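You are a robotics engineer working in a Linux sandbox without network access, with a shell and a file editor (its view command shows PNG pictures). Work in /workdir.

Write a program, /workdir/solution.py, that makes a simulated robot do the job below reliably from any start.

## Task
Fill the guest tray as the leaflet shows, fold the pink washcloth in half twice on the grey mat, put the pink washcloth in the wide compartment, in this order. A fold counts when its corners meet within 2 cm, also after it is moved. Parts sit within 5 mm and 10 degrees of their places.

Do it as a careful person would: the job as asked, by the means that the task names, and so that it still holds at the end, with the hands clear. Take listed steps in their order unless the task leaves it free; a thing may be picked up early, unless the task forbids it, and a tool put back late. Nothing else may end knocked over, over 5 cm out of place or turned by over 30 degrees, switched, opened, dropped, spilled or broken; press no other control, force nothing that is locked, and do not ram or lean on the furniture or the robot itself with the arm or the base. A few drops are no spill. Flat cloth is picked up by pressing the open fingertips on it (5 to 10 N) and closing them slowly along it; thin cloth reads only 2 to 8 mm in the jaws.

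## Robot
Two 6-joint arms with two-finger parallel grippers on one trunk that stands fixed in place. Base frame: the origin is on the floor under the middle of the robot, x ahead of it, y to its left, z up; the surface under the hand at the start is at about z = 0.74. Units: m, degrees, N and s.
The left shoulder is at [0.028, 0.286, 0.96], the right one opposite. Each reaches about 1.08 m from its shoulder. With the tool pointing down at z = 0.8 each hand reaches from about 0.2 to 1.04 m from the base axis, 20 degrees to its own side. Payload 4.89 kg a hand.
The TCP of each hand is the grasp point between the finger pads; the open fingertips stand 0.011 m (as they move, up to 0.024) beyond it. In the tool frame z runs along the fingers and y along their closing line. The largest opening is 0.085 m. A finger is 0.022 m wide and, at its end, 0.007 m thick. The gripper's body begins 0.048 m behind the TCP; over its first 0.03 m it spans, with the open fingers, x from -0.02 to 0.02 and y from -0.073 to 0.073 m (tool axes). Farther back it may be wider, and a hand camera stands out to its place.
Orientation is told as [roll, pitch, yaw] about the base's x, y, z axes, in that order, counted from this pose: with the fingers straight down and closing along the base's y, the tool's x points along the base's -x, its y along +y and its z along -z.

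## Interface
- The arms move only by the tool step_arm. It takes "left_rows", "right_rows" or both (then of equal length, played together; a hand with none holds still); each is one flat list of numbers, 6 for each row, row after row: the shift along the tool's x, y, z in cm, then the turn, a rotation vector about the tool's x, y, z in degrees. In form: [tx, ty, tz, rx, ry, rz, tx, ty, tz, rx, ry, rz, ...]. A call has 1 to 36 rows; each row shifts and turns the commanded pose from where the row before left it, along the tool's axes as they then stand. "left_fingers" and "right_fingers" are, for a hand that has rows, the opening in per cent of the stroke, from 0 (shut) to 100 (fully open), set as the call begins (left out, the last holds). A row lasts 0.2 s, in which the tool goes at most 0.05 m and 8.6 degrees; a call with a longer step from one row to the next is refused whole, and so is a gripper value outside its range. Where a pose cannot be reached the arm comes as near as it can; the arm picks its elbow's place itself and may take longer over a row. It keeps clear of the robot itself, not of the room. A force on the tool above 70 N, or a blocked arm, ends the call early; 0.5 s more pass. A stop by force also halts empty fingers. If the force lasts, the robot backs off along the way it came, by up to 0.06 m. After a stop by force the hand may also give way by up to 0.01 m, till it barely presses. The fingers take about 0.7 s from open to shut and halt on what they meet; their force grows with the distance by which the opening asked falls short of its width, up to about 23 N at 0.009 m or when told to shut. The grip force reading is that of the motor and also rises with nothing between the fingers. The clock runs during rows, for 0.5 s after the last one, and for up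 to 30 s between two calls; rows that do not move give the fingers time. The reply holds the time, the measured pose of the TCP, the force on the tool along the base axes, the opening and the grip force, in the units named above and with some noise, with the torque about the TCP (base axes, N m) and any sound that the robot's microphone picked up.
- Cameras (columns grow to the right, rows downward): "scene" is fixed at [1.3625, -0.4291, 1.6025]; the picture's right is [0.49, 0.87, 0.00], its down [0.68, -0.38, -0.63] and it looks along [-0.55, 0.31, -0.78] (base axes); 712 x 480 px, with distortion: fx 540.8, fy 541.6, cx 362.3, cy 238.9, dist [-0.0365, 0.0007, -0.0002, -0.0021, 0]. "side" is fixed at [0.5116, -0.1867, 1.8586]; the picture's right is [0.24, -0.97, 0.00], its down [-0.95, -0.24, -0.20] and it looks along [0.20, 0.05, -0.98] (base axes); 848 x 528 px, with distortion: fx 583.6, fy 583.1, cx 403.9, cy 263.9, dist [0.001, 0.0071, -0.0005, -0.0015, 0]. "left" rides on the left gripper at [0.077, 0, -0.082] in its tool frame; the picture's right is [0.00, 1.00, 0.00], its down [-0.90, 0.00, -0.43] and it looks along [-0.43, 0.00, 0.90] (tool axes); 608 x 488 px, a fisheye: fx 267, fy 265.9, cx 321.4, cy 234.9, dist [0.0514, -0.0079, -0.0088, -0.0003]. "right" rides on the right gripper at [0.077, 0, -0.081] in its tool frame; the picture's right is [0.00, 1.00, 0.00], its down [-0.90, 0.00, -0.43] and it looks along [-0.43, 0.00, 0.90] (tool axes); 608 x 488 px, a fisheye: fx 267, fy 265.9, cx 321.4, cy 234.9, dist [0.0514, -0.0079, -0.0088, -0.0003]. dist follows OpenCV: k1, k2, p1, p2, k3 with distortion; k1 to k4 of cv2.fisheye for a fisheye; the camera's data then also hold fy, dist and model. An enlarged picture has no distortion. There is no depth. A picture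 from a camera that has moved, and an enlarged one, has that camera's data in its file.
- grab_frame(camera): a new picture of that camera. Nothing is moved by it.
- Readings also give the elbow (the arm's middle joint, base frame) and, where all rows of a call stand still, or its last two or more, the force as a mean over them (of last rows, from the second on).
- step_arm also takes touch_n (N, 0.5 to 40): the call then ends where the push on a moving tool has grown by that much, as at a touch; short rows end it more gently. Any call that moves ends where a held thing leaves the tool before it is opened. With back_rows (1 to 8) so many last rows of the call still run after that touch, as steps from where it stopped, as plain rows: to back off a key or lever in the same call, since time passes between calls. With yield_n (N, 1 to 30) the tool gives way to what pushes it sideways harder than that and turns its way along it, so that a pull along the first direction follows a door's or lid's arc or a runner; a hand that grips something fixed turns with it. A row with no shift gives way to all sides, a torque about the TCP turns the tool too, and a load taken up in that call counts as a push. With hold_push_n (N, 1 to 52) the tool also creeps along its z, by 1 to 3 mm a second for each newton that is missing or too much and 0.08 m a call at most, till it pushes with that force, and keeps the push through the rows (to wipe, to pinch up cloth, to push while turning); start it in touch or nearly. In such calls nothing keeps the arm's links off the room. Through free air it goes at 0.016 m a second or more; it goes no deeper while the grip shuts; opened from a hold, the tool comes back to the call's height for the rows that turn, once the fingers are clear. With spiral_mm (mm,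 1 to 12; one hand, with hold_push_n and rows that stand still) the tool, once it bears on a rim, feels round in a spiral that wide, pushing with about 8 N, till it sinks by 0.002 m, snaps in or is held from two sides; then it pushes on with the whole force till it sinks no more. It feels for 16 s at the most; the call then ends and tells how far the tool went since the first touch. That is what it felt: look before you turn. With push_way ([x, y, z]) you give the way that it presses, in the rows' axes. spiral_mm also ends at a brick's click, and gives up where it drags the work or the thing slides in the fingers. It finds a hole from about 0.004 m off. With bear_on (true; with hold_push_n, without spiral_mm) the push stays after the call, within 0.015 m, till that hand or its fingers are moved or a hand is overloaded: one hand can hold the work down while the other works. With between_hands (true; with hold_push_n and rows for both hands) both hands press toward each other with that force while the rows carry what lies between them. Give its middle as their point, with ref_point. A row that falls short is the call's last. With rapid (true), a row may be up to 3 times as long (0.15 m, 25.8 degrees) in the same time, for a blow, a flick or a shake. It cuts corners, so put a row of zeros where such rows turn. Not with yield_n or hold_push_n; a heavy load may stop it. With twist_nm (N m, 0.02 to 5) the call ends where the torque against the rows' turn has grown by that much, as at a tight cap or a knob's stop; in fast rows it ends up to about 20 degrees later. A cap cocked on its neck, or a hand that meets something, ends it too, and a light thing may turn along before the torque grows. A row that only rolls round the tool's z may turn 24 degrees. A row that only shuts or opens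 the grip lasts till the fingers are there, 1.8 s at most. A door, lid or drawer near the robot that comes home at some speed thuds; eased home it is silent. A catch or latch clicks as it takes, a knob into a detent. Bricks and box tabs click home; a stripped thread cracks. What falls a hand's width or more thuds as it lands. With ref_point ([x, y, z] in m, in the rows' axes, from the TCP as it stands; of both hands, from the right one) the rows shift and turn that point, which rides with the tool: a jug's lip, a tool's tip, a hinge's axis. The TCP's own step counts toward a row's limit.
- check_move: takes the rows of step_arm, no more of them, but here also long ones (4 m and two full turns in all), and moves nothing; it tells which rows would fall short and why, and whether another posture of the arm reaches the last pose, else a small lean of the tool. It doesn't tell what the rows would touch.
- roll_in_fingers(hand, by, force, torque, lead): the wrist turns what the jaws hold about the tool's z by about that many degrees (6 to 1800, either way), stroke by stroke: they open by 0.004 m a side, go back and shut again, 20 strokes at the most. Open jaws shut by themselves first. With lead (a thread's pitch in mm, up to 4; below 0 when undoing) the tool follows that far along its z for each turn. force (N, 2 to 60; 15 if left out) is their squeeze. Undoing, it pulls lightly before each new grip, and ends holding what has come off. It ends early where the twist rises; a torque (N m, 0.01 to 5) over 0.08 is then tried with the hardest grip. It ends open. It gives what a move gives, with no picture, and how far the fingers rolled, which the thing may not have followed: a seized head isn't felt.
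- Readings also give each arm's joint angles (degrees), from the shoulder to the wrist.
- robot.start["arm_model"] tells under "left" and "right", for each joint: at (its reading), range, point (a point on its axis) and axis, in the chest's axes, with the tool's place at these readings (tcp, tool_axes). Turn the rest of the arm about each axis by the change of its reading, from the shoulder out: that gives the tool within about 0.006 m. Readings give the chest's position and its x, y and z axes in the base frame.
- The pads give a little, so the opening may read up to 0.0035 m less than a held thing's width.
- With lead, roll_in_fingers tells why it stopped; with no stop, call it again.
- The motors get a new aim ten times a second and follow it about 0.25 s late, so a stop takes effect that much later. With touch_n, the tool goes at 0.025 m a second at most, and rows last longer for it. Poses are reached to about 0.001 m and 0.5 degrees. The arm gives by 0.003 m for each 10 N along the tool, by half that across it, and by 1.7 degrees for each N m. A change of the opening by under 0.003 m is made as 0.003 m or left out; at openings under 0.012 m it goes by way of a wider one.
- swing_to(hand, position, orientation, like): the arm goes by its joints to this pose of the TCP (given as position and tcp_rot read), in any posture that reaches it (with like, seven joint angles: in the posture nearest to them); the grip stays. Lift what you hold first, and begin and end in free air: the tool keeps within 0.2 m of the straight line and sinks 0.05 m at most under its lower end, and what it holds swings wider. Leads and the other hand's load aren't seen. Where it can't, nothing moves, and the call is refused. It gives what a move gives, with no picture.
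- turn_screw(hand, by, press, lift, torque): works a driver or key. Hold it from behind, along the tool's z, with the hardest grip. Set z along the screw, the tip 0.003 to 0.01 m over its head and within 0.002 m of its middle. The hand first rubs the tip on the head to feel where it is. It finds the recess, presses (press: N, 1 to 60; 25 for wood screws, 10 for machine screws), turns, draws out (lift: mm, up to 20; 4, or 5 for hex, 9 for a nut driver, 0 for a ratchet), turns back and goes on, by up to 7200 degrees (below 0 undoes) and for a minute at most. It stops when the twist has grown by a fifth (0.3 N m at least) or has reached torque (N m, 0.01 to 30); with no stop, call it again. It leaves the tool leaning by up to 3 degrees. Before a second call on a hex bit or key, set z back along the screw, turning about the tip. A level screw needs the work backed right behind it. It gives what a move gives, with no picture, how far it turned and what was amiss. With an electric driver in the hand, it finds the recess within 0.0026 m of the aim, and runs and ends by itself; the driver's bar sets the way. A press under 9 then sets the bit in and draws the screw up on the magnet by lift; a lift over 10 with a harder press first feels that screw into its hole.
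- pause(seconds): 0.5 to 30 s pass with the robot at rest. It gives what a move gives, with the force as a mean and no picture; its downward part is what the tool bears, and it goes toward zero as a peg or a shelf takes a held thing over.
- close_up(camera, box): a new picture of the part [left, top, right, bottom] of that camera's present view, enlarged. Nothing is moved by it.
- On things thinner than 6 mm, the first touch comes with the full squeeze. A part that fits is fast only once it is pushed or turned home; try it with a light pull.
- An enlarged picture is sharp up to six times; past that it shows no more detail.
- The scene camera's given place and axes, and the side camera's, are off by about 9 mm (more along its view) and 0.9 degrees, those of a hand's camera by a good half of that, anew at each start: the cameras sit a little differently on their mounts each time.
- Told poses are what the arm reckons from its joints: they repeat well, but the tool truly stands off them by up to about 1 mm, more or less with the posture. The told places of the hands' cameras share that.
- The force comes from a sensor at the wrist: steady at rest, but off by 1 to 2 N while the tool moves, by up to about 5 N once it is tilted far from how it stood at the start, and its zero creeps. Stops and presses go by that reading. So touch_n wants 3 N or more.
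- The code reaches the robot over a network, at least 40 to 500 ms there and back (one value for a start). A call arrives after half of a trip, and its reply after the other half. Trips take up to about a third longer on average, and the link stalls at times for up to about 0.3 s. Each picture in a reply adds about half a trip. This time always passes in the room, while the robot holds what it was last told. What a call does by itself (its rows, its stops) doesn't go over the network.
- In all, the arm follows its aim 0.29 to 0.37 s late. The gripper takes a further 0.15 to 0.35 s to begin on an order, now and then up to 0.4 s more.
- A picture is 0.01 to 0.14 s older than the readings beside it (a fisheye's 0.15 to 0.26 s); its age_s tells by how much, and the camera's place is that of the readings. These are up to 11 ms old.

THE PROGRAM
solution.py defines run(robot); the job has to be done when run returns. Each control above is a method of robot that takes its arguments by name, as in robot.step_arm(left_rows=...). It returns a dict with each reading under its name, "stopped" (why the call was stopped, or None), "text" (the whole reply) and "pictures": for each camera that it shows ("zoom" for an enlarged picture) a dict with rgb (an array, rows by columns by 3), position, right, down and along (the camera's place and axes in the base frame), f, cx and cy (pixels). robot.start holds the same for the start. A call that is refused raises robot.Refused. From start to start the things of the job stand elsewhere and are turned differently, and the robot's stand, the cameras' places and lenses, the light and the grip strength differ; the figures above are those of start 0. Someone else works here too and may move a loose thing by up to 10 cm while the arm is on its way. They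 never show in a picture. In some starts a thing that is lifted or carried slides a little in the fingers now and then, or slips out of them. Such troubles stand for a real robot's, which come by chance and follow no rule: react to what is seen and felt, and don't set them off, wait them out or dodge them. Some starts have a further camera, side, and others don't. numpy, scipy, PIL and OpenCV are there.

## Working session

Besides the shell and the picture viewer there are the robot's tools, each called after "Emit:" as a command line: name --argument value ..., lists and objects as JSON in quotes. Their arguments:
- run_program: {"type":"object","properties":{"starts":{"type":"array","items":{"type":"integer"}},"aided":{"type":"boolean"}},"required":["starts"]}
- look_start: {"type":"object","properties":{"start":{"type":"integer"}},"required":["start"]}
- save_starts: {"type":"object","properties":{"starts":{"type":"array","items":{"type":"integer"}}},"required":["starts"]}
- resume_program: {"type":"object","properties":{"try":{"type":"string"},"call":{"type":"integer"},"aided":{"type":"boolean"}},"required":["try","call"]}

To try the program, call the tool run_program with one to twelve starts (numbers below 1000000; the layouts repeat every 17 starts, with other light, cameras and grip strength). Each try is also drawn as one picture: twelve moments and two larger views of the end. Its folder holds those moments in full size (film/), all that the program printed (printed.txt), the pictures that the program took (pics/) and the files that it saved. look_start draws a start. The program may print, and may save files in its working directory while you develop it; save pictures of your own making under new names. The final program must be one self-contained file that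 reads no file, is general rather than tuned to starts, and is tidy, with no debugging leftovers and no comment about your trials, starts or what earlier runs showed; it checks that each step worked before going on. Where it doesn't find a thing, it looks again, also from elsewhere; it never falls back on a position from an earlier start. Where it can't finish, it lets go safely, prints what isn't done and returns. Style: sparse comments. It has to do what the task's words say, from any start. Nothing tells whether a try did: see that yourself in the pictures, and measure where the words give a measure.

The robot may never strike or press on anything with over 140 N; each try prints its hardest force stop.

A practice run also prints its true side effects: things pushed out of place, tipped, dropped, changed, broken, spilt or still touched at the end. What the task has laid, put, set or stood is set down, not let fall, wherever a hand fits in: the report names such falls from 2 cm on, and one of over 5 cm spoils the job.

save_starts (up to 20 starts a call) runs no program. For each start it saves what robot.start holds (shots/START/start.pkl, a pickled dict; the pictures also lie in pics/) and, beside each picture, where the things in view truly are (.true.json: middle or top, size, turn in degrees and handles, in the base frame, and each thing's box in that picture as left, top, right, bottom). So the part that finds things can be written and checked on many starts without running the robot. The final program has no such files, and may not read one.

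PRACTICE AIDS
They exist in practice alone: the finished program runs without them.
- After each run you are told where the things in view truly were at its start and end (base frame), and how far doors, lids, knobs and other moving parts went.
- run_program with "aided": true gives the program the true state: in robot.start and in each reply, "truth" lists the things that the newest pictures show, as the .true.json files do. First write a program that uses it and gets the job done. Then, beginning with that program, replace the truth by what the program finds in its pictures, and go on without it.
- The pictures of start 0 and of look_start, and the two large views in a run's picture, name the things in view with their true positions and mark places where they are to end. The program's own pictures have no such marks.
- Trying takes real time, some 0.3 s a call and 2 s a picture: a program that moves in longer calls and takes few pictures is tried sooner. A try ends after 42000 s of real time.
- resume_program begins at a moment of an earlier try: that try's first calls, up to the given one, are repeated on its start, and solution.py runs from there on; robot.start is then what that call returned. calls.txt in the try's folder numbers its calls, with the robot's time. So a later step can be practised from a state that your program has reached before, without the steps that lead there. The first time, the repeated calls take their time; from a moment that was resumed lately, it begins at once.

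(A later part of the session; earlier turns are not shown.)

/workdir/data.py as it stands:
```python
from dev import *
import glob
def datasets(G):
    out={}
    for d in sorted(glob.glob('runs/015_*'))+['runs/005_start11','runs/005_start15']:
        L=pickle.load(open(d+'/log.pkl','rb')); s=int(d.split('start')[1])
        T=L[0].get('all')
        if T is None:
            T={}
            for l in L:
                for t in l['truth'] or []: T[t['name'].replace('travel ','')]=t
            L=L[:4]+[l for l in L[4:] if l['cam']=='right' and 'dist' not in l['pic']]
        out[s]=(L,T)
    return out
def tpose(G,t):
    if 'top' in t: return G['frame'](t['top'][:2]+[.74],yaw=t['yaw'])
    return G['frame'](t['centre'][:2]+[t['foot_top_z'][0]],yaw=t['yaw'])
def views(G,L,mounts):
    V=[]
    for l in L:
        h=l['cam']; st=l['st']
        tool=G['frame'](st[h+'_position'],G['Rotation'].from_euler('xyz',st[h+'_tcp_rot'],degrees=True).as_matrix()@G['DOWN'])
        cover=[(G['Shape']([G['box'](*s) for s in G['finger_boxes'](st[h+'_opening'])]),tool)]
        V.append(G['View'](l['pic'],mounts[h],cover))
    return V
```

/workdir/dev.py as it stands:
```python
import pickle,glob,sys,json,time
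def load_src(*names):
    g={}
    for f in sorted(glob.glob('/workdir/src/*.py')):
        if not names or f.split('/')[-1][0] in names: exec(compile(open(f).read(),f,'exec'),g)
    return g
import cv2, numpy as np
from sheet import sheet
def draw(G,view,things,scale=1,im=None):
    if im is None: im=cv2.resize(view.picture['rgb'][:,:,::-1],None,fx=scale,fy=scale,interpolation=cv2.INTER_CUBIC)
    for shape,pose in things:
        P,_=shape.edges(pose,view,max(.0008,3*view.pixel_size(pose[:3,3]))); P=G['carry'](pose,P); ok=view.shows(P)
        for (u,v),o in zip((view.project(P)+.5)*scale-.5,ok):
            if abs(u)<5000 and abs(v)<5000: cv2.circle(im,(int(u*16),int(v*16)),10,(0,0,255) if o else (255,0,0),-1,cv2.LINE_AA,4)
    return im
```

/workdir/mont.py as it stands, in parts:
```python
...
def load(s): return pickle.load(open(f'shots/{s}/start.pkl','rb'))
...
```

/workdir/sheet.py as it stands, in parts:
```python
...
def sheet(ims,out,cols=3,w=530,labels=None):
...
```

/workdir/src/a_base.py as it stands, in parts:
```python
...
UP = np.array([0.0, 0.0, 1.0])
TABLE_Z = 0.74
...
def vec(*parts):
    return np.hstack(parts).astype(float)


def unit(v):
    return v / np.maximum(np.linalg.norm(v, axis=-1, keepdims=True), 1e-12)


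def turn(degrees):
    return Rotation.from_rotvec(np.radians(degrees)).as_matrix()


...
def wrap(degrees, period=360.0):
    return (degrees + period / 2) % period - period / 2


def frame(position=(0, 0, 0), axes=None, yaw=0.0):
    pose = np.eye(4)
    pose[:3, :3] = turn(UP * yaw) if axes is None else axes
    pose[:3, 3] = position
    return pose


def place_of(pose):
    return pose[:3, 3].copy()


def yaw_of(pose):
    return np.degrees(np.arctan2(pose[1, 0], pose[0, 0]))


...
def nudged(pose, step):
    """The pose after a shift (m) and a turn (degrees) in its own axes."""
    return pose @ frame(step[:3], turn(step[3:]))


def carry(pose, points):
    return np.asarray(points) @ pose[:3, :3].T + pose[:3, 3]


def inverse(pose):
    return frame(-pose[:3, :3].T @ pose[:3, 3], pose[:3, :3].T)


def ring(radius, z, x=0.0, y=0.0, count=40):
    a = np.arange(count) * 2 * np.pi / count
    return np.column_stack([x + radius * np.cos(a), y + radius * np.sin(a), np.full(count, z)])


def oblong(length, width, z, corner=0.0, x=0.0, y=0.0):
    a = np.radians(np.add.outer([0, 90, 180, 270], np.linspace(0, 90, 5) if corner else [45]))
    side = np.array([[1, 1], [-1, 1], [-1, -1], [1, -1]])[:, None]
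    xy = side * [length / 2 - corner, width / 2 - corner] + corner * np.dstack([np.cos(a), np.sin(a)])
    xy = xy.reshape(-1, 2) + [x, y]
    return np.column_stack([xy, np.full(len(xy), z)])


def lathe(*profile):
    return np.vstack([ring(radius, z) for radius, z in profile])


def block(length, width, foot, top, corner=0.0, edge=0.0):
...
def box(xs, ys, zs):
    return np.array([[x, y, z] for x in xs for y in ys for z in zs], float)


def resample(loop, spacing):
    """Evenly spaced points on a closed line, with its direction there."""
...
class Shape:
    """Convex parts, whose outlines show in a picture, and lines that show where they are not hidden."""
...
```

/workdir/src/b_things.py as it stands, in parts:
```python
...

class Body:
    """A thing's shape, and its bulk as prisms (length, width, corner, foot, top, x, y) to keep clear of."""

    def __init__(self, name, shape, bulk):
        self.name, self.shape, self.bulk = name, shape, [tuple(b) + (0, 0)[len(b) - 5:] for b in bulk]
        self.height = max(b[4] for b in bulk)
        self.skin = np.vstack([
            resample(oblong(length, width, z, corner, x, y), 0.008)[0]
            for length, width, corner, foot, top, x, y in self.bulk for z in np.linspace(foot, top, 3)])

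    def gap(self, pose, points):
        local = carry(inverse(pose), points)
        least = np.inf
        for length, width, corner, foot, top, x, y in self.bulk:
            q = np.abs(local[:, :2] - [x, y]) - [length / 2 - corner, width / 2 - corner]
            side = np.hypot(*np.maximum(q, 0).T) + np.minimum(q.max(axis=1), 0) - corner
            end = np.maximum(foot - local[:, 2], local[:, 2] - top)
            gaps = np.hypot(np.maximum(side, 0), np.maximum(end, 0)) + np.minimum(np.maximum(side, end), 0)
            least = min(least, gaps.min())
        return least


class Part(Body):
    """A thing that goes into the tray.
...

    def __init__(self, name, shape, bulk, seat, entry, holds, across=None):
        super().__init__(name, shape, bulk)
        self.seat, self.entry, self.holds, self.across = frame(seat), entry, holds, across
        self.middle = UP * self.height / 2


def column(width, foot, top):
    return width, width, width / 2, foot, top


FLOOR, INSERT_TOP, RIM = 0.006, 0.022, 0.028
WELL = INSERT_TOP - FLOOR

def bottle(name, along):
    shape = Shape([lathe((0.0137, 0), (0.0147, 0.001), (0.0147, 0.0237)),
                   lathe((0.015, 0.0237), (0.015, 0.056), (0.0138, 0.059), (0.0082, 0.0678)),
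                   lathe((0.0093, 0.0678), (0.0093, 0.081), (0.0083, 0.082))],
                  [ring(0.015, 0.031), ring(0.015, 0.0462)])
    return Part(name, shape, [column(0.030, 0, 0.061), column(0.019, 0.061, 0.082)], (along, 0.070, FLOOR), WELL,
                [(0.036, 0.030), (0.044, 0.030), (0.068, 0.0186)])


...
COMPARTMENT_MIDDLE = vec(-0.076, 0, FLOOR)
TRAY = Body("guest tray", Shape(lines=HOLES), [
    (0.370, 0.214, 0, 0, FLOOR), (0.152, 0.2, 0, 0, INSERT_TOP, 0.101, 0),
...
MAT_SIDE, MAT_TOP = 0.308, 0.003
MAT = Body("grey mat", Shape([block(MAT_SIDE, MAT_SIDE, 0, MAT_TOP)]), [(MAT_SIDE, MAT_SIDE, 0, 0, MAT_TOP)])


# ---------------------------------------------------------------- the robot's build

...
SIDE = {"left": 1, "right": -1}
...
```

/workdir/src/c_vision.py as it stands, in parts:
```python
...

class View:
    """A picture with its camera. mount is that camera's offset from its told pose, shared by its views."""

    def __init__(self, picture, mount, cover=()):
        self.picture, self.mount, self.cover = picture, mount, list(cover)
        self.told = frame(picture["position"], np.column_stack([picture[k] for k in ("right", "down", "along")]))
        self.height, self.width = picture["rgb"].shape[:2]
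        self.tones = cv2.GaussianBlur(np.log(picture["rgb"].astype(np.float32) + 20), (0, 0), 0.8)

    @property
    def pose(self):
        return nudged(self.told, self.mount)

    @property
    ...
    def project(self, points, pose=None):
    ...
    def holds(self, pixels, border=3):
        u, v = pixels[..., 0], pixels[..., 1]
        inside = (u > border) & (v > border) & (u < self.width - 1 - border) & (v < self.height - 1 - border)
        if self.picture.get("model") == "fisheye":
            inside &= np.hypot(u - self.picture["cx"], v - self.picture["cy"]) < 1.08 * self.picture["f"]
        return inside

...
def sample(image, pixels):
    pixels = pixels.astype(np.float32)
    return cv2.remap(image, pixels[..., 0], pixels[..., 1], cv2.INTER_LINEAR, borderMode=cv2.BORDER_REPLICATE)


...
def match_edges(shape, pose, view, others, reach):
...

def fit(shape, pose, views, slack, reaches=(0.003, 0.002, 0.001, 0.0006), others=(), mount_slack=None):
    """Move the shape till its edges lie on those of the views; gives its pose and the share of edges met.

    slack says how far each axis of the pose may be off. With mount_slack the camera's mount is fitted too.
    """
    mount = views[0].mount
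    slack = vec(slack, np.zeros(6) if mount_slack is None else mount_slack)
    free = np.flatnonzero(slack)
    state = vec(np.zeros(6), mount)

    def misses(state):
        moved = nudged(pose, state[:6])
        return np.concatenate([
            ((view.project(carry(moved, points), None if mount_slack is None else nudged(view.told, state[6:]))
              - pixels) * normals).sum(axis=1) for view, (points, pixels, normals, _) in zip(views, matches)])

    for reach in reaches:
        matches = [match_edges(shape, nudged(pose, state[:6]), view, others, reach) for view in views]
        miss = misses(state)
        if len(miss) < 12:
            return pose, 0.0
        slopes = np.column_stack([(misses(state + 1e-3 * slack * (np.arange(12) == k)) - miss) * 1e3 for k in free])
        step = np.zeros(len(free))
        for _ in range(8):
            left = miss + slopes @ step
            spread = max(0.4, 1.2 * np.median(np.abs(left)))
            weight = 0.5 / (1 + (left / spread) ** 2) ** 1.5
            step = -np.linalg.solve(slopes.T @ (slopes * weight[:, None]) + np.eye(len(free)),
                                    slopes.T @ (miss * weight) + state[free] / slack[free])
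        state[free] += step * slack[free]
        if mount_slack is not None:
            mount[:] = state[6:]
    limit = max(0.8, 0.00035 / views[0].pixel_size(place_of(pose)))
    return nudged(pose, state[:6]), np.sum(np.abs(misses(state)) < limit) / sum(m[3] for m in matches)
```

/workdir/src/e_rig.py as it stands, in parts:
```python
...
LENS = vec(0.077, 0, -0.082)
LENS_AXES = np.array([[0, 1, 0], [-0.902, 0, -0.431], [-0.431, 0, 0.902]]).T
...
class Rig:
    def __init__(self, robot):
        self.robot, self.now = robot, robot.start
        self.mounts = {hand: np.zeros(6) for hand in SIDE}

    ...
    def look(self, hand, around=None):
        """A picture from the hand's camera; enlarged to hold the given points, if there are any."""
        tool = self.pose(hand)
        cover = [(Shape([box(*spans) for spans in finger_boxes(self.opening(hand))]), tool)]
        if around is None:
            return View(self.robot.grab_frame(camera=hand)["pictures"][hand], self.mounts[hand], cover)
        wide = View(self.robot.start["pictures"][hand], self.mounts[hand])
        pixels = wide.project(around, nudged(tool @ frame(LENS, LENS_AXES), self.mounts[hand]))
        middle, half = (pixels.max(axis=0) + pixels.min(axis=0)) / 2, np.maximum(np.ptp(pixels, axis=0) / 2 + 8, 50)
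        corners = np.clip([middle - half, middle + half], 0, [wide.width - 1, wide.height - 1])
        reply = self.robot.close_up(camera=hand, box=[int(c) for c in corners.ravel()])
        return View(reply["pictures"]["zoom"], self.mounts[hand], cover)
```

View /workdir/v/s.png

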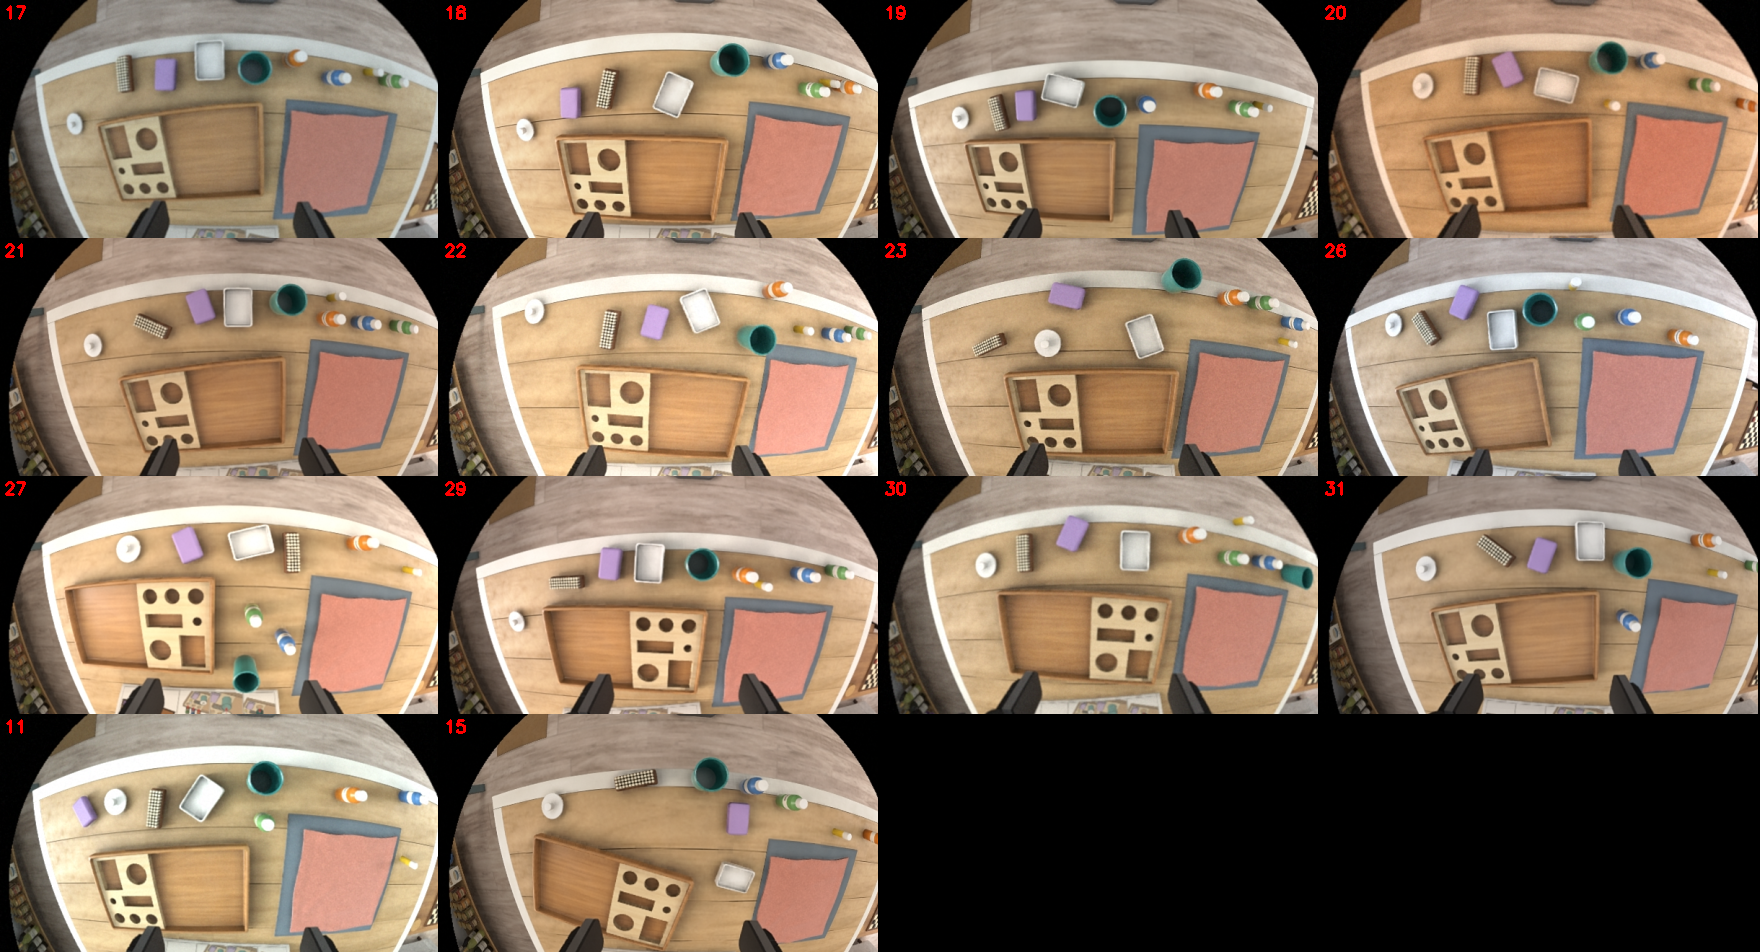

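```bash
cd /workdir && python3 - <<'E'
import re
s=open('src/c_vision.py').read()
s=s.replace('''class View:
    """A picture with its camera. mount is that camera's offset from its told pose, shared by its views."""

    def __init__(self, picture, mount, cover=()):
        self.picture, self.mount, self.cover = picture, mount, list(cover)
''','''class Camera:
    """What is learnt about a camera: how it sits off its told pose, and the tone it gives the table's wood."""

    def __init__(self):
        self.mount, self.wood = np.zeros(6), np.zeros(3)


class View:
    def __init__(self, picture, camera, cover=()):
        self.picture, self.camera, self.cover = picture, camera, list(cover)
''').replace("nudged(self.told, self.mount)","nudged(self.told, self.camera.mount)")
s=s.replace('''def fit(shape, pose, views, slack, reaches=(0.003, 0.002, 0.001, 0.0006), others=(), mount_slack=None):''',
'''def fit(shape, pose, views, slack, reaches=(0.003, 0.002, 0.001, 0.0006), others=(), mount_slack=None, seen=None):''')
s=s.replace('''With mount_slack the camera's mount is fitted too.
    """
    mount = views[0].mount
''','''With mount_slack the camera's mount is fitted too;
    seen then gives the pose at which the shape appears in each view to begin with.
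    """
    mount = views[0].camera.mount
''')
s=s.replace('''        matches = [match_edges(shape, nudged(pose, state[:6]), view, others, reach) for view in views]
''','''        poses, seen = seen or [nudged(pose, state[:6])] * len(views), None
        matches = [match_edges(shape, at, view, others, reach) for at, view in zip(poses, views)]
''')
s=s.replace('''        for _ in range(8):
            left = miss + slopes @ step
''','''        for _ in range(10):
            left = miss + slopes @ step
''')
open('src/c_vision.py','w').write(s)
s=open('src/e_rig.py').read()
s=s.replace("self.mounts = {hand: np.zeros(6) for hand in SIDE}","self.cameras = {hand: Camera() for hand in SIDE}")
s=s.replace("nudged(tool @ frame(LENS, LENS_AXES), self.mounts[hand])","nudged(tool @ frame(LENS, LENS_AXES), self.cameras[hand].mount)").replace("self.mounts[hand]","self.cameras[hand]")
open('src/e_rig.py','w').write(s)
E
cat > src/d_finding.py <<'E'


# ---------------------------------------------------------------- finding things

def shade(tones, camera):
    """Lightness, redness and blueness, counted from those of the table's wood."""
    red, green, blue = np.moveaxis(tones - camera.wood, -1, 0)
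    return np.stack([(red + green + blue) / 3, red - green, blue - green], axis=-1)


def likeness(tones, camera, paint):
    middle, spread = PAINTS[paint]
    return np.exp(-0.5 * (np.maximum(np.abs(shade(tones, camera) - middle) / spread - 1, 0) ** 2).sum(axis=-1))


class Plan:
    """A patch of the table as seen from straight above, at any height, drawn from some views."""

    def __init__(self, views, low, high, cell=0.002):
        self.views, self.cell, self.layers = views, cell, {}
        self.grid = np.stack(np.meshgrid(*(np.arange(a, b, cell) for a, b in zip(low, high)), indexing="ij"), -1)

    def points(self, height):
        return np.dstack([self.grid, np.full(self.grid.shape[:2], TABLE_Z + height)])

    def layer(self, height, paint=None):
        """How much each cell looks like the paint; with none, the way that edges run there (doubled angle)."""
        if (height, paint) not in self.layers:
            points, total, weights = self.points(height), 0, 1e-6
            for view in self.views:
                pixels = view.project(points)
                tones = sample(view.tones, pixels)
                weight = (view.holds(pixels) * unit(view.eye - points)[..., 2] ** (1 if paint else 5))[..., None]
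                if paint:
                    value = likeness(tones, view.camera, paint)[..., None]
                else:
                    a, b = np.gradient(tones, axis=(0, 1))
                    value = np.dstack([(a * a - b * b).sum(-1), 2 * (a * b).sum(-1)])
                    value /= (a * a + b * b).sum(-1)[..., None] + 0.03 ** 2
                total, weights = total + weight * value, weights + weight
            self.layers[height, paint] = cv2.GaussianBlur((total / weights).astype(np.float32), (0, 0), 0.8)
        return self.layers[height, paint]

    def gather(self, layer, points, weights):
        """The weighted mean of a layer over the points, laid around each cell in turn."""
        cells = np.round(points[:, :2] / self.cell).astype(int)
        half = np.abs(cells).max()
        kernel = np.zeros((2 * half + 1,) * 2, np.float32)
        np.add.at(kernel, tuple((cells + half).T), weights / len(points))
        return cv2.filter2D(layer, -1, kernel, borderType=cv2.BORDER_CONSTANT)

    def score(self, looks, yaw):
        spin = turn(UP * yaw).T
        points, ways = (np.vstack(a) @ spin for a in zip(*(resample(loop, self.cell) for loop in looks.outlines)))
        grain = self.layer(points[0, 2])
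        score = np.maximum(self.gather(grain[..., 0], points, ways[:, 1] ** 2 - ways[:, 0] ** 2)
                           + self.gather(grain[..., 1], points, -2 * ways[:, 0] * ways[:, 1]), 0)
        for paint, points in looks.paints:
            score *= np.sqrt(np.maximum(self.gather(self.layer(points[0, 2], paint), points @ spin, 1.0), 0.01))
        return score

    def find(self, body, yaws=None, taken=()):
        """The likeliest pose of the body that is not where another thing is, and its score."""
        yaws = body.looks.yaws if yaws is None else yaws
        scores = np.stack([self.score(body.looks, yaw) for yaw in yaws])
        for other, pose in taken:
            scores[:, other.covers(pose, self.points(0), 0.006)] = 0
        k, i, j = np.unravel_index(scores.argmax(), scores.shape)
        return frame(vec(self.grid[i, j], TABLE_Z), yaw=yaws[k]), scores[k, i, j]
E
python3 - <<'E'
s=open('/workdir/src/b_things.py').read()
s=s.replace('''class Body:
    """A thing's shape, and its bulk as prisms (length, width, corner, foot, top, x, y) to keep clear of."""

    def __init__(self, name, shape, bulk):
        self.name, self.shape, self.bulk = name, shape, [tuple(b) + (0, 0)[len(b) - 5:] for b in bulk]
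''','''class Looks:
    """What to search a plan for: level outlines, painted places, and the turns that look different."""

    def __init__(self, outlines, paints=(), yaws=(0,)):
        self.outlines, self.paints, self.yaws = outlines, paints, yaws


class Body:
    """A thing's shape and looks, and its bulk as prisms (length, width, corner, foot, top, x, y)."""

    def __init__(self, name, shape, looks, bulk):
        self.name, self.shape, self.looks = name, shape, looks
        self.bulk = [tuple(b) + (0, 0)[len(b) - 5:] for b in bulk]
''')
s=s.replace('''    def gap(self, pose, points):
        local = carry(inverse(pose), points)
        least = np.inf
        for length, width, corner, foot, top, x, y in self.bulk:
            q = np.abs(local[:, :2] - [x, y]) - [length / 2 - corner, width / 2 - corner]
            side = np.hypot(*np.maximum(q, 0).T) + np.minimum(q.max(axis=1), 0) - corner
            end = np.maximum(foot - local[:, 2], local[:, 2] - top)
            gaps = np.hypot(np.maximum(side, 0), np.maximum(end, 0)) + np.minimum(np.maximum(side, end), 0)
            least = min(least, gaps.min())
        return least
''','''    def gaps(self, pose, points):
        local = carry(inverse(pose), points)
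        gaps = np.inf
        for length, width, corner, foot, top, x, y in self.bulk:
            a = np.abs(local[..., 0] - x) - length / 2 + corner
            b = np.abs(local[..., 1] - y) - width / 2 + corner
            side = outside(a, b) - corner
            gaps = np.minimum(gaps, outside(side, np.maximum(foot - local[..., 2], local[..., 2] - top)))
        return gaps
''')
s=s.replace('''class Looks:''','''def outside(a, b):
    """Signed distance from a corner, given those from its two sides."""
    return np.hypot(np.maximum(a, 0), np.maximum(b, 0)) + np.minimum(np.maximum(a, b), 0)


class Looks:''')
s=s.replace('''    def __init__(self, name, shape, bulk, seat, entry, holds, across=None):
        super().__init__(name, shape, bulk)''','''    def __init__(self, name, shape, looks, bulk, seat, entry, holds, across=None):
        super().__init__(name, shape, looks, bulk)''')
a=s.index('def bottle(name'); b=s.index('# ---------------------------------------------------------------- the robot')
s=s[:a]+'''# Lightness, redness and blueness against the table's wood, and how far each may differ.
PAINTS = {}
HALF_TURN = range(0, 180, 10)


def patch(length, width, z):
    return box(np.arange(-length / 2, length / 2 + 1e-4, 0.002), np.arange(-width / 2, width / 2 + 1e-4, 0.002), [z])


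def bottle(name, paint, along):
    shape = Shape([lathe((0.0137, 0), (0.0147, 0.001), (0.0147, 0.0237)),
                   lathe((0.015, 0.0237), (0.015, 0.056), (0.0138, 0.059), (0.0082, 0.0678)),
                   lathe((0.0093, 0.0678), (0.0093, 0.081), (0.0083, 0.082))],
                  [ring(0.015, 0.031), ring(0.015, 0.0462)])
    looks = Looks([ring(0.0093, 0.08)], [("white", patch(0.008, 0.008, 0.08)), (paint, ring(0.012, 0.058))])
    return Part(name, shape, looks, [column(0.030, 0, 0.061), column(0.019, 0.061, 0.082)], (along, 0.070, FLOOR),
                WELL, [(0.036, 0.030), (0.044, 0.030), (0.068, 0.0186)])


BRUSH = Part("nail brush",
             Shape([block(0.080, 0.028, 0, 0.014, 0.002, 0.002), block(0.0735, 0.022, 0.014, 0.028)]),
             Looks([oblong(0.080, 0.028, 0.012)], [("bristles", patch(0.068, 0.016, 0.026))], HALF_TURN),
             [(0.080, 0.028, 0.002, 0, 0.028)], (0.079, 0.018, FLOOR), WELL, [(0.0172, 0.025)], across=90)
DISH = Part("soap dish",
            Shape([np.vstack([block(0.053, 0.075, 0, 0.003, 0.005, 0.001),
                              block(0.054, 0.076, 0.020, 0.022, 0.005, 0.0007)])],
                  [oblong(0.0484, 0.0704, 0.022, 0.002)]),
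            Looks([oblong(0.054, 0.076, 0.02, 0.005)], [("white", patch(0.048, 0.070, 0.02))], HALF_TURN),
            [(0.054, 0.076, 0.005, 0, 0.022)], (0.138, -0.052, FLOOR), WELL, [(0.0135, 0.054)], across=0)
SOAP = Part("guest soap",
            Shape([block(0.042, 0.064, 0, 0.022, 0.0055, 0.0055)]),
            Looks([oblong(0.042, 0.064, 0.016, 0.005)], [("purple", patch(0.036, 0.058, 0.02))], HALF_TURN),
            [(0.042, 0.064, 0.005, 0, 0.022)], (0.138, -0.052, FLOOR + 0.010), 0.012, [(0.010, 0.042)], across=0)
BALM = Part("lip balm",
            Shape([lathe((0.0083, 0), (0.0083, 0.0378)), lathe((0.0085, 0.0378), (0.0085, 0.055), (0.0075, 0.056))]),
            Looks([ring(0.0085, 0.054)],
                  [("white", patch(0.008, 0.008, 0.054)), ("yellow", patch(0.008, 0.008, 0.012))]),
            [column(0.017, 0, 0.056)], (0.151, 0.018, FLOOR), WELL, [(0.032, 0.017), (0.042, 0.017)])
CUP = Part("rinsing cup",
           Shape([lathe((0.0234, 0), (0.0244, 0.001), (0.0274, 0.0744), (0.0268, 0.075))], [ring(0.0246, 0.075)]),
           Looks([ring(0.0265, 0.074)], [("teal", ring(0.023, 0.074))]),
           [column(0.055, 0, 0.075)], (0.063, -0.052, FLOOR), WELL, [(0.048, 0.054), (0.058, 0.054)])
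LID = Part("cup lid",
           Shape([lathe((0.021, 0), (0.021, 0.0064)),
                  lathe((0.0276, 0.0064), (0.028, 0.0068), (0.028, 0.0106), (0.0276, 0.011)),
                  lathe((0.008, 0.011), (0.008, 0.026), (0.007, 0.027))]),
           Looks([ring(0.028, 0.01)], [("white", patch(0.036, 0.036, 0.01))]),
           [column(0.056, 0, 0.011), column(0.016, 0.011, 0.027)], (0.063, -0.052, FLOOR + 0.069), 0.006,
           [(0.013, 0.016)])
SHAMPOO = bottle("shampoo bottle", "orange", 0.053)
CONDITIONER = bottle("conditioner bottle", "blue", 0.101)
LOTION = bottle("lotion bottle", "green", 0.149)
LEAFLET_ORDER = [BRUSH, DISH, SOAP, BALM, CUP, LID, LOTION, CONDITIONER, SHAMPOO]

HOLES = [ring(0.016, INSERT_TOP, *p.seat[:2, 3]) for p in (SHAMPOO, CONDITIONER, LOTION)] + [
    ring(0.0095, INSERT_TOP, *BALM.seat[:2, 3]), ring(0.026, INSERT_TOP, *CUP.seat[:2, 3]),
    oblong(0.082, 0.030, INSERT_TOP, 0, *BRUSH.seat[:2, 3]), oblong(0.056, 0.078, INSERT_TOP, 0, *DISH.seat[:2, 3])]
INSERT_MIDDLE = vec(0.101, 0, INSERT_TOP)
COMPARTMENT_MIDDLE = vec(-0.076, 0, FLOOR)
TRAY = Body("guest tray", Shape(lines=HOLES),
            Looks(HOLES + [oblong(0.370, 0.214, INSERT_TOP)], yaws=range(0, 360, 3)),
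            [(0.370, 0.214, 0, 0, FLOOR), (0.152, 0.2, 0, 0, INSERT_TOP, 0.101, 0),
             (0.370, 0.008, 0, 0, RIM, 0, 0.103), (0.370, 0.008, 0, 0, RIM, 0, -0.103),
             (0.008, 0.214, 0, 0, RIM, 0.181, 0), (0.008, 0.214, 0, 0, RIM, -0.181, 0)])
MAT_SIDE, MAT_TOP = 0.308, 0.003
MAT = Body("grey mat", Shape([block(MAT_SIDE, MAT_SIDE, 0, MAT_TOP)]),
           Looks([oblong(MAT_SIDE, MAT_SIDE, MAT_TOP)], yaws=range(-44, 46, 2)),
           [(MAT_SIDE, MAT_SIDE, 0, 0, MAT_TOP)])


'''+s[b:]
open('/workdir/src/b_things.py','w').write(s)
s=open('/workdir/src/d_finding.py').read()
s=s.replace("scores[:, other.covers(pose, self.points(0), 0.006)] = 0","scores[:, other.gaps(pose, self.points(0.002)) < 0.006] = 0")
open('/workdir/src/d_finding.py','w').write(s)
s=open('/workdir/data.py').read()
open('/workdir/data.py','w').write(s)
E
cat > t2.py <<'E'
from data import *
G=load_src('a','b','c','d'); globals().update(G)
D=datasets(G); out={}
np.set_printoptions(precision=2,suppress=True,linewidth=200)
FLAT=(0.01,0.01,0.001,0,0,3)
MOUNT=(0.004,0.004,0.004,0.5,0.5,0.5)
for s,(L,T) in D.items():
    t0=time.time()
    cams={'left':Camera(),'right':Camera()}; V=views(G,L,cams); R=[V[0],V[2]]; Lf=[V[1],V[3]]
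    tray,sc=Plan(R,(.55,-.65),(1.15,.3),.003).find(TRAY); t1=time.time()
    tray,sh=fit(TRAY.shape,tray,R,FLAT,(.005,.003,.002))
    seen=[]
    for v in V[4:]:
        m=place_of(tray)[:2]
        p,c=Plan([v],m-.23,m+.23).find(TRAY,[yaw_of(tray)]); p,c2=fit(TRAY.shape,p,[v],(.01,.01,.01,1,1,3),(.004,.002,.001)); seen.append(p)
    tray,sh2=fit(TRAY.shape,tray,V[4:],FLAT,(.001,.002,.001,.0006),mount_slack=MOUNT,seen=seen)
    tt=tpose(G,T['guest tray']); tm=tpose(G,T['grey mat'])
    mat,ms=Plan(Lf,(.55,-.2),(1.2,.55),.003).find(MAT)
    mat1,a=fit(MAT.shape,mat,Lf,FLAT,(.005,.003,.002))
    mat2,b=fit(MAT.shape,mat1,R,FLAT,(.008,.005,.003,.002))
    _,c=fit(MAT.shape,mat2,Lf,np.zeros(6),(.003,.003,.002,.002),mount_slack=MOUNT,seen=[mat1]*2)
    print(s,'%.1fs %.1fs'%(t1-t0,time.time()-t0),'tray sc %.2f sh %.2f %.2f'%(sc,sh,sh2),(place_of(tray)-place_of(tt))*1e3,'%.1f'%wrap(yaw_of(tray)-yaw_of(tt)),'mount',cams['right'].mount*[1e3,1e3,1e3,1,1,1],'| mat %.2f %.2f %.2f %.2f'%(ms,a,b,c),(place_of(mat1)-place_of(tm))*1e3,(place_of(mat2)-place_of(tm))*1e3,'%.1f'%wrap(yaw_of(mat2),90))
    out[s]=(cams['left'].mount,cams['right'].mount,tray,mat2)
pickle.dump(out,open('cal.pkl','wb'))
E
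python3 t2.py
```

```text
17 0.9s 1.4s tray sc 0.68 sh 0.42 0.89 [ 0.22 -0.2  -1.94] -0.6 mount [ 1.99  0.65 -7.76 -0.21 -0.5  -0.28] | mat 0.80 0.77 0.97 0.98 [ 4.91 -0.78 -0.8 ] [ 0.58 -1.78 -0.03] -0.2
18 0.8s 1.3s tray sc 0.76 sh 0.88 0.95 [ 0.    0.2  -2.28] 0.2 mount [ 1.61 -3.87  1.64 -0.08 -0.02 -0.13] | mat 0.73 0.71 1.00 0.99 [-1.15 -1.21  2.05] [-2.72 -2.14  1.73] 0.0
19 0.8s 1.3s tray sc 0.70 sh 0.53 0.94 [-0.27 -0.03 -1.88] -0.1 mount [ 6.   -3.83 -6.87  0.11 -0.2  -0.36] | mat 0.82 0.82 0.87 0.99 [ 3.8   3.68 -1.06] [-2.31 -0.31  0.18] 0.2
20 0.9s 1.3s tray sc 0.73 sh 0.71 0.87 [-0.79  0.93 -3.55] -0.1 mount [ 3.56  0.75  1.03  0.59  0.16 -0.13] | mat 0.81 0.98 0.98 1.00 [-7.28  3.3   0.24] [-2.32 -0.68 -0.38] 0.1
21 0.8s 1.3s tray sc 0.58 sh 0.39 0.83 [-1.81  1.22 -1.69] 0.9 mount [ -4.03   1.78 -13.35   0.08  -0.31  -0.76] | mat 0.76 0.68 0.80 0.71 [-2.73 -7.86 -2.26] [-8.1   0.65 -2.14] 1.0
22 0.9s 1.3s tray sc 0.71 sh 0.71 0.91 [-0.1  -0.37 -2.96] 0.6 mount [ 1.01 -1.97 -4.73  0.31  0.29 -0.11] | mat 0.73 0.61 0.94 0.90 [ 2.05 -0.84  1.72] [-2.9  -2.69  0.99] 0.3
23 0.9s 1.3s tray sc 0.74 sh 0.77 0.95 [ 0.16 -0.39 -1.87] -0.2 mount [-1.63 -0.21 -0.14  0.03  0.15 -0.37] | mat 0.73 0.57 0.72 0.96 [ 6.35  3.03 -2.95] [-0.6   1.96 -0.94] -0.0
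26 0.8s 1.3s tray sc 0.75 sh 0.72 0.96 [-0.45 -0.37 -3.18] -0.5 mount [-3.99 -5.71 -3.06 -0.38  0.42 -0.32] | mat 0.77 0.71 0.59 0.99 [-8.18 -0.47 -4.39] [-11.65  -0.62  -2.31] 0.0
27 0.8s 1.3s tray sc 0.81 sh 0.69 0.94 [-0.41 -1.24 -2.81] -0.2 mount [ 0.47  1.1   4.53 -0.17 -0.36 -0.27] | mat 0.76 0.67 0.93 0.89 [ 2.31 -8.15  0.4 ] [ 1.61 -3.29  0.64] -0.3
29 0.8s 1.3s tray sc 0.67 sh 0.45 0.94 [-1.03  1.5  -3.03] -0.1 mount [-3.56  2.68 -6.2  -0.08  0.04  0.05] | mat 0.75 0.56 1.00 0.98 [-7.27  1.66 -1.27] [-2.16  0.69 -0.24] 0.1
30 0.8s 1.3s tray sc 0.62 sh 0.39 0.88 [-0.11  0.37 -2.86] 0.2 mount [ 4.76  2.15 -4.47 -1.01 -0.02 -0.43] | mat 0.77 0.81 0.98 1.00 [-1.04 -3.78  0.95] [-0.16 -0.76  1.47] -0.2
31 0.8s 1.2s tray sc 0.68 sh 0.57 0.97 [ 0.69 -0.8  -2.6 ] -0.2 mount [ 3.81  4.48 -4.54  0.41 -0.01 -0.21] | mat 0.74 0.65 0.84 0.69 [-3.21  4.69 -0.66] [-0.49 -2.33 -0.19] -0.1
11 0.8s 1.2s tray sc 0.77 sh 0.71 0.93 [ 1.45  0.   -2.85] -0.6 mount [ 0.84 -3.86  6.53 -0.08 -0.54 -0.01] | mat 0.80 0.67 0.97 0.99 [-3.71 -1.34 -1.39] [ 0.6  -2.69 -0.42] -0.3
15 0.8s 1.3s tray sc 0.71 sh 0.71 1.00 [ 0.88  0.1  -2.08] 0.2 mount [-0.19  0.47  5.67 -0.1   0.11 -0.47] | mat 0.74 0.72 0.91 0.98 [-4.39 -2.57 -2.06] [-0.03 -0.36 -1.25] 0.0
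```

```bash
cd /workdir && cat > t3.py <<'E'
from data import *
G=load_src('a','b','c','d'); globals().update(G)
D=datasets(G); C=pickle.load(open('cal.pkl','rb'))
np.set_printoptions(precision=2,suppress=True,linewidth=200)
MOUNT=(0.004,0.004,0.006,0.5,0.5,0.5); Z=[];ims=[]
for s,(L,T) in D.items():
    cams={'left':Camera(),'right':Camera()}; cams['right'].mount[:]=C[s][1]; V=views(G,L,cams)
    tray,sh=fit(TRAY.shape,C[s][2],V[4:],(.01,.01,.02,0,0,3),(.001,.001,.0006,.0006),mount_slack=MOUNT)
    tt=tpose(G,T['guest tray'])
    print(s,'%.2f'%sh,(place_of(tray)-place_of(tt))*1e3,cams['right'].mount*[1e3,1e3,1e3,1,1,1],[L[k]['st']['right_tcp_rot'] for k in (4,5,6)])
    Z.append(vec((place_of(tray)-place_of(tt))*1e3,cams['right'].mount*[1e3,1e3,1e3,1,1,1]))
    if s in(21,): ims+=[draw(G,v,[(TRAY.shape,tray)]) for v in V[4:]]
print(np.mean(Z,0),np.std(Z,0))
sheet(ims,'v/s.png',3,600)
E
python3 t3.py
```

```text
17 0.89 [ 0.18 -0.21 -1.77] [ 1.91  0.8  -7.89 -0.2  -0.48 -0.3 ] [[0.1, 4.8, 70.9], [-0.1, -25.1, 5.8], [-0.2, 4.7, -59.4]]
18 0.94 [-0.01  0.21 -2.37] [ 1.6  -3.91  1.72 -0.07 -0.02 -0.14] [[0.0, 5.0, 73.6], [0.1, -24.9, 8.6], [0.0, 5.1, -56.4]]
19 0.94 [-0.3  -0.03 -1.82] [ 5.97 -3.78 -6.91  0.11 -0.19 -0.38] [[0.4, 5.0, 66.8], [-0.1, -25.2, 1.6], [0.1, 5.0, -63.2]]
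20 0.87 [-0.84  0.93 -3.78] [ 3.56  0.44  1.19  0.56  0.16 -0.15] [[0.2, 5.2, 71.9], [-0.3, -25.2, 7.6], [0.0, 5.3, -58.0]]
21 0.83 [-1.83  1.22 -1.69] [ -4.14   1.79 -13.38   0.08  -0.29  -0.77] [[-0.1, 4.9, 73.1], [-0.1, -24.8, 8.7], [0.0, 4.8, -56.5]]
22 0.90 [-0.08 -0.37 -3.  ] [ 1.04 -2.01 -4.71  0.31  0.28 -0.11] [[0.0, 5.1, 77.4], [0.1, -25.1, 11.6], [-0.1, 5.1, -52.8]]
23 0.95 [ 0.18 -0.39 -1.9 ] [-1.62 -0.22 -0.12  0.04  0.14 -0.37] [[0.1, 5.0, 75.2], [0.0, -25.0, 9.9], [-0.1, 4.9, -54.6]]
26 0.97 [-0.42 -0.36 -3.25] [-3.97 -5.78 -3.02 -0.39  0.42 -0.31] [[-0.1, 4.8, 65.3], [-0.2, -24.9, 0.4], [0.3, 4.9, -64.9]]
27 0.94 [-0.35 -1.26 -2.94] [ 0.39  0.98  4.62 -0.18 -0.33 -0.3 ] [[0.0, 5.1, 77.6], [0.0, -25.0, 12.9], [0.1, 5.1, -52.0]]
29 0.94 [-1.02  1.49 -3.08] [-3.56  2.62 -6.18 -0.08  0.04  0.05] [[-0.2, 4.8, 82.9], [-0.1, -24.5, 18.4], [0.3, 4.9, -46.4]]
30 0.88 [-0.11  0.37 -2.88] [ 4.75  2.17 -4.45 -1.   -0.02 -0.43] [[0.2, 5.0, 87.1], [-0.1, -25.2, 21.9], [-0.1, 5.0, -42.7]]
31 0.97 [ 0.68 -0.79 -2.59] [ 3.79  4.49 -4.55  0.41 -0.   -0.21] [[0.1, 5.0, 73.0], [-0.1, -25.0, 8.8], [0.0, 5.1, -56.6]]
11 0.94 [ 1.48  0.02 -2.98] [ 0.89 -3.97  6.61 -0.08 -0.55 -0.  ] [[0.0, 5.2, -61.7], [0.2, -25.0, 3.1], [-0.2, 5.4, 68.3]]
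15 1.00 [ 0.89  0.1  -2.14] [-0.19  0.44  5.7  -0.1   0.11 -0.47] [[0.1, 5.0, -50.1], [-0.1, -24.9, 15.0], [-0.1, 5.1, 79.9]]
[-0.11  0.07 -2.58  0.75 -0.42 -2.24 -0.04 -0.05 -0.28] [0.8  0.73 0.62 3.09 2.89 5.55 0.36 0.27 0.2 ]
```

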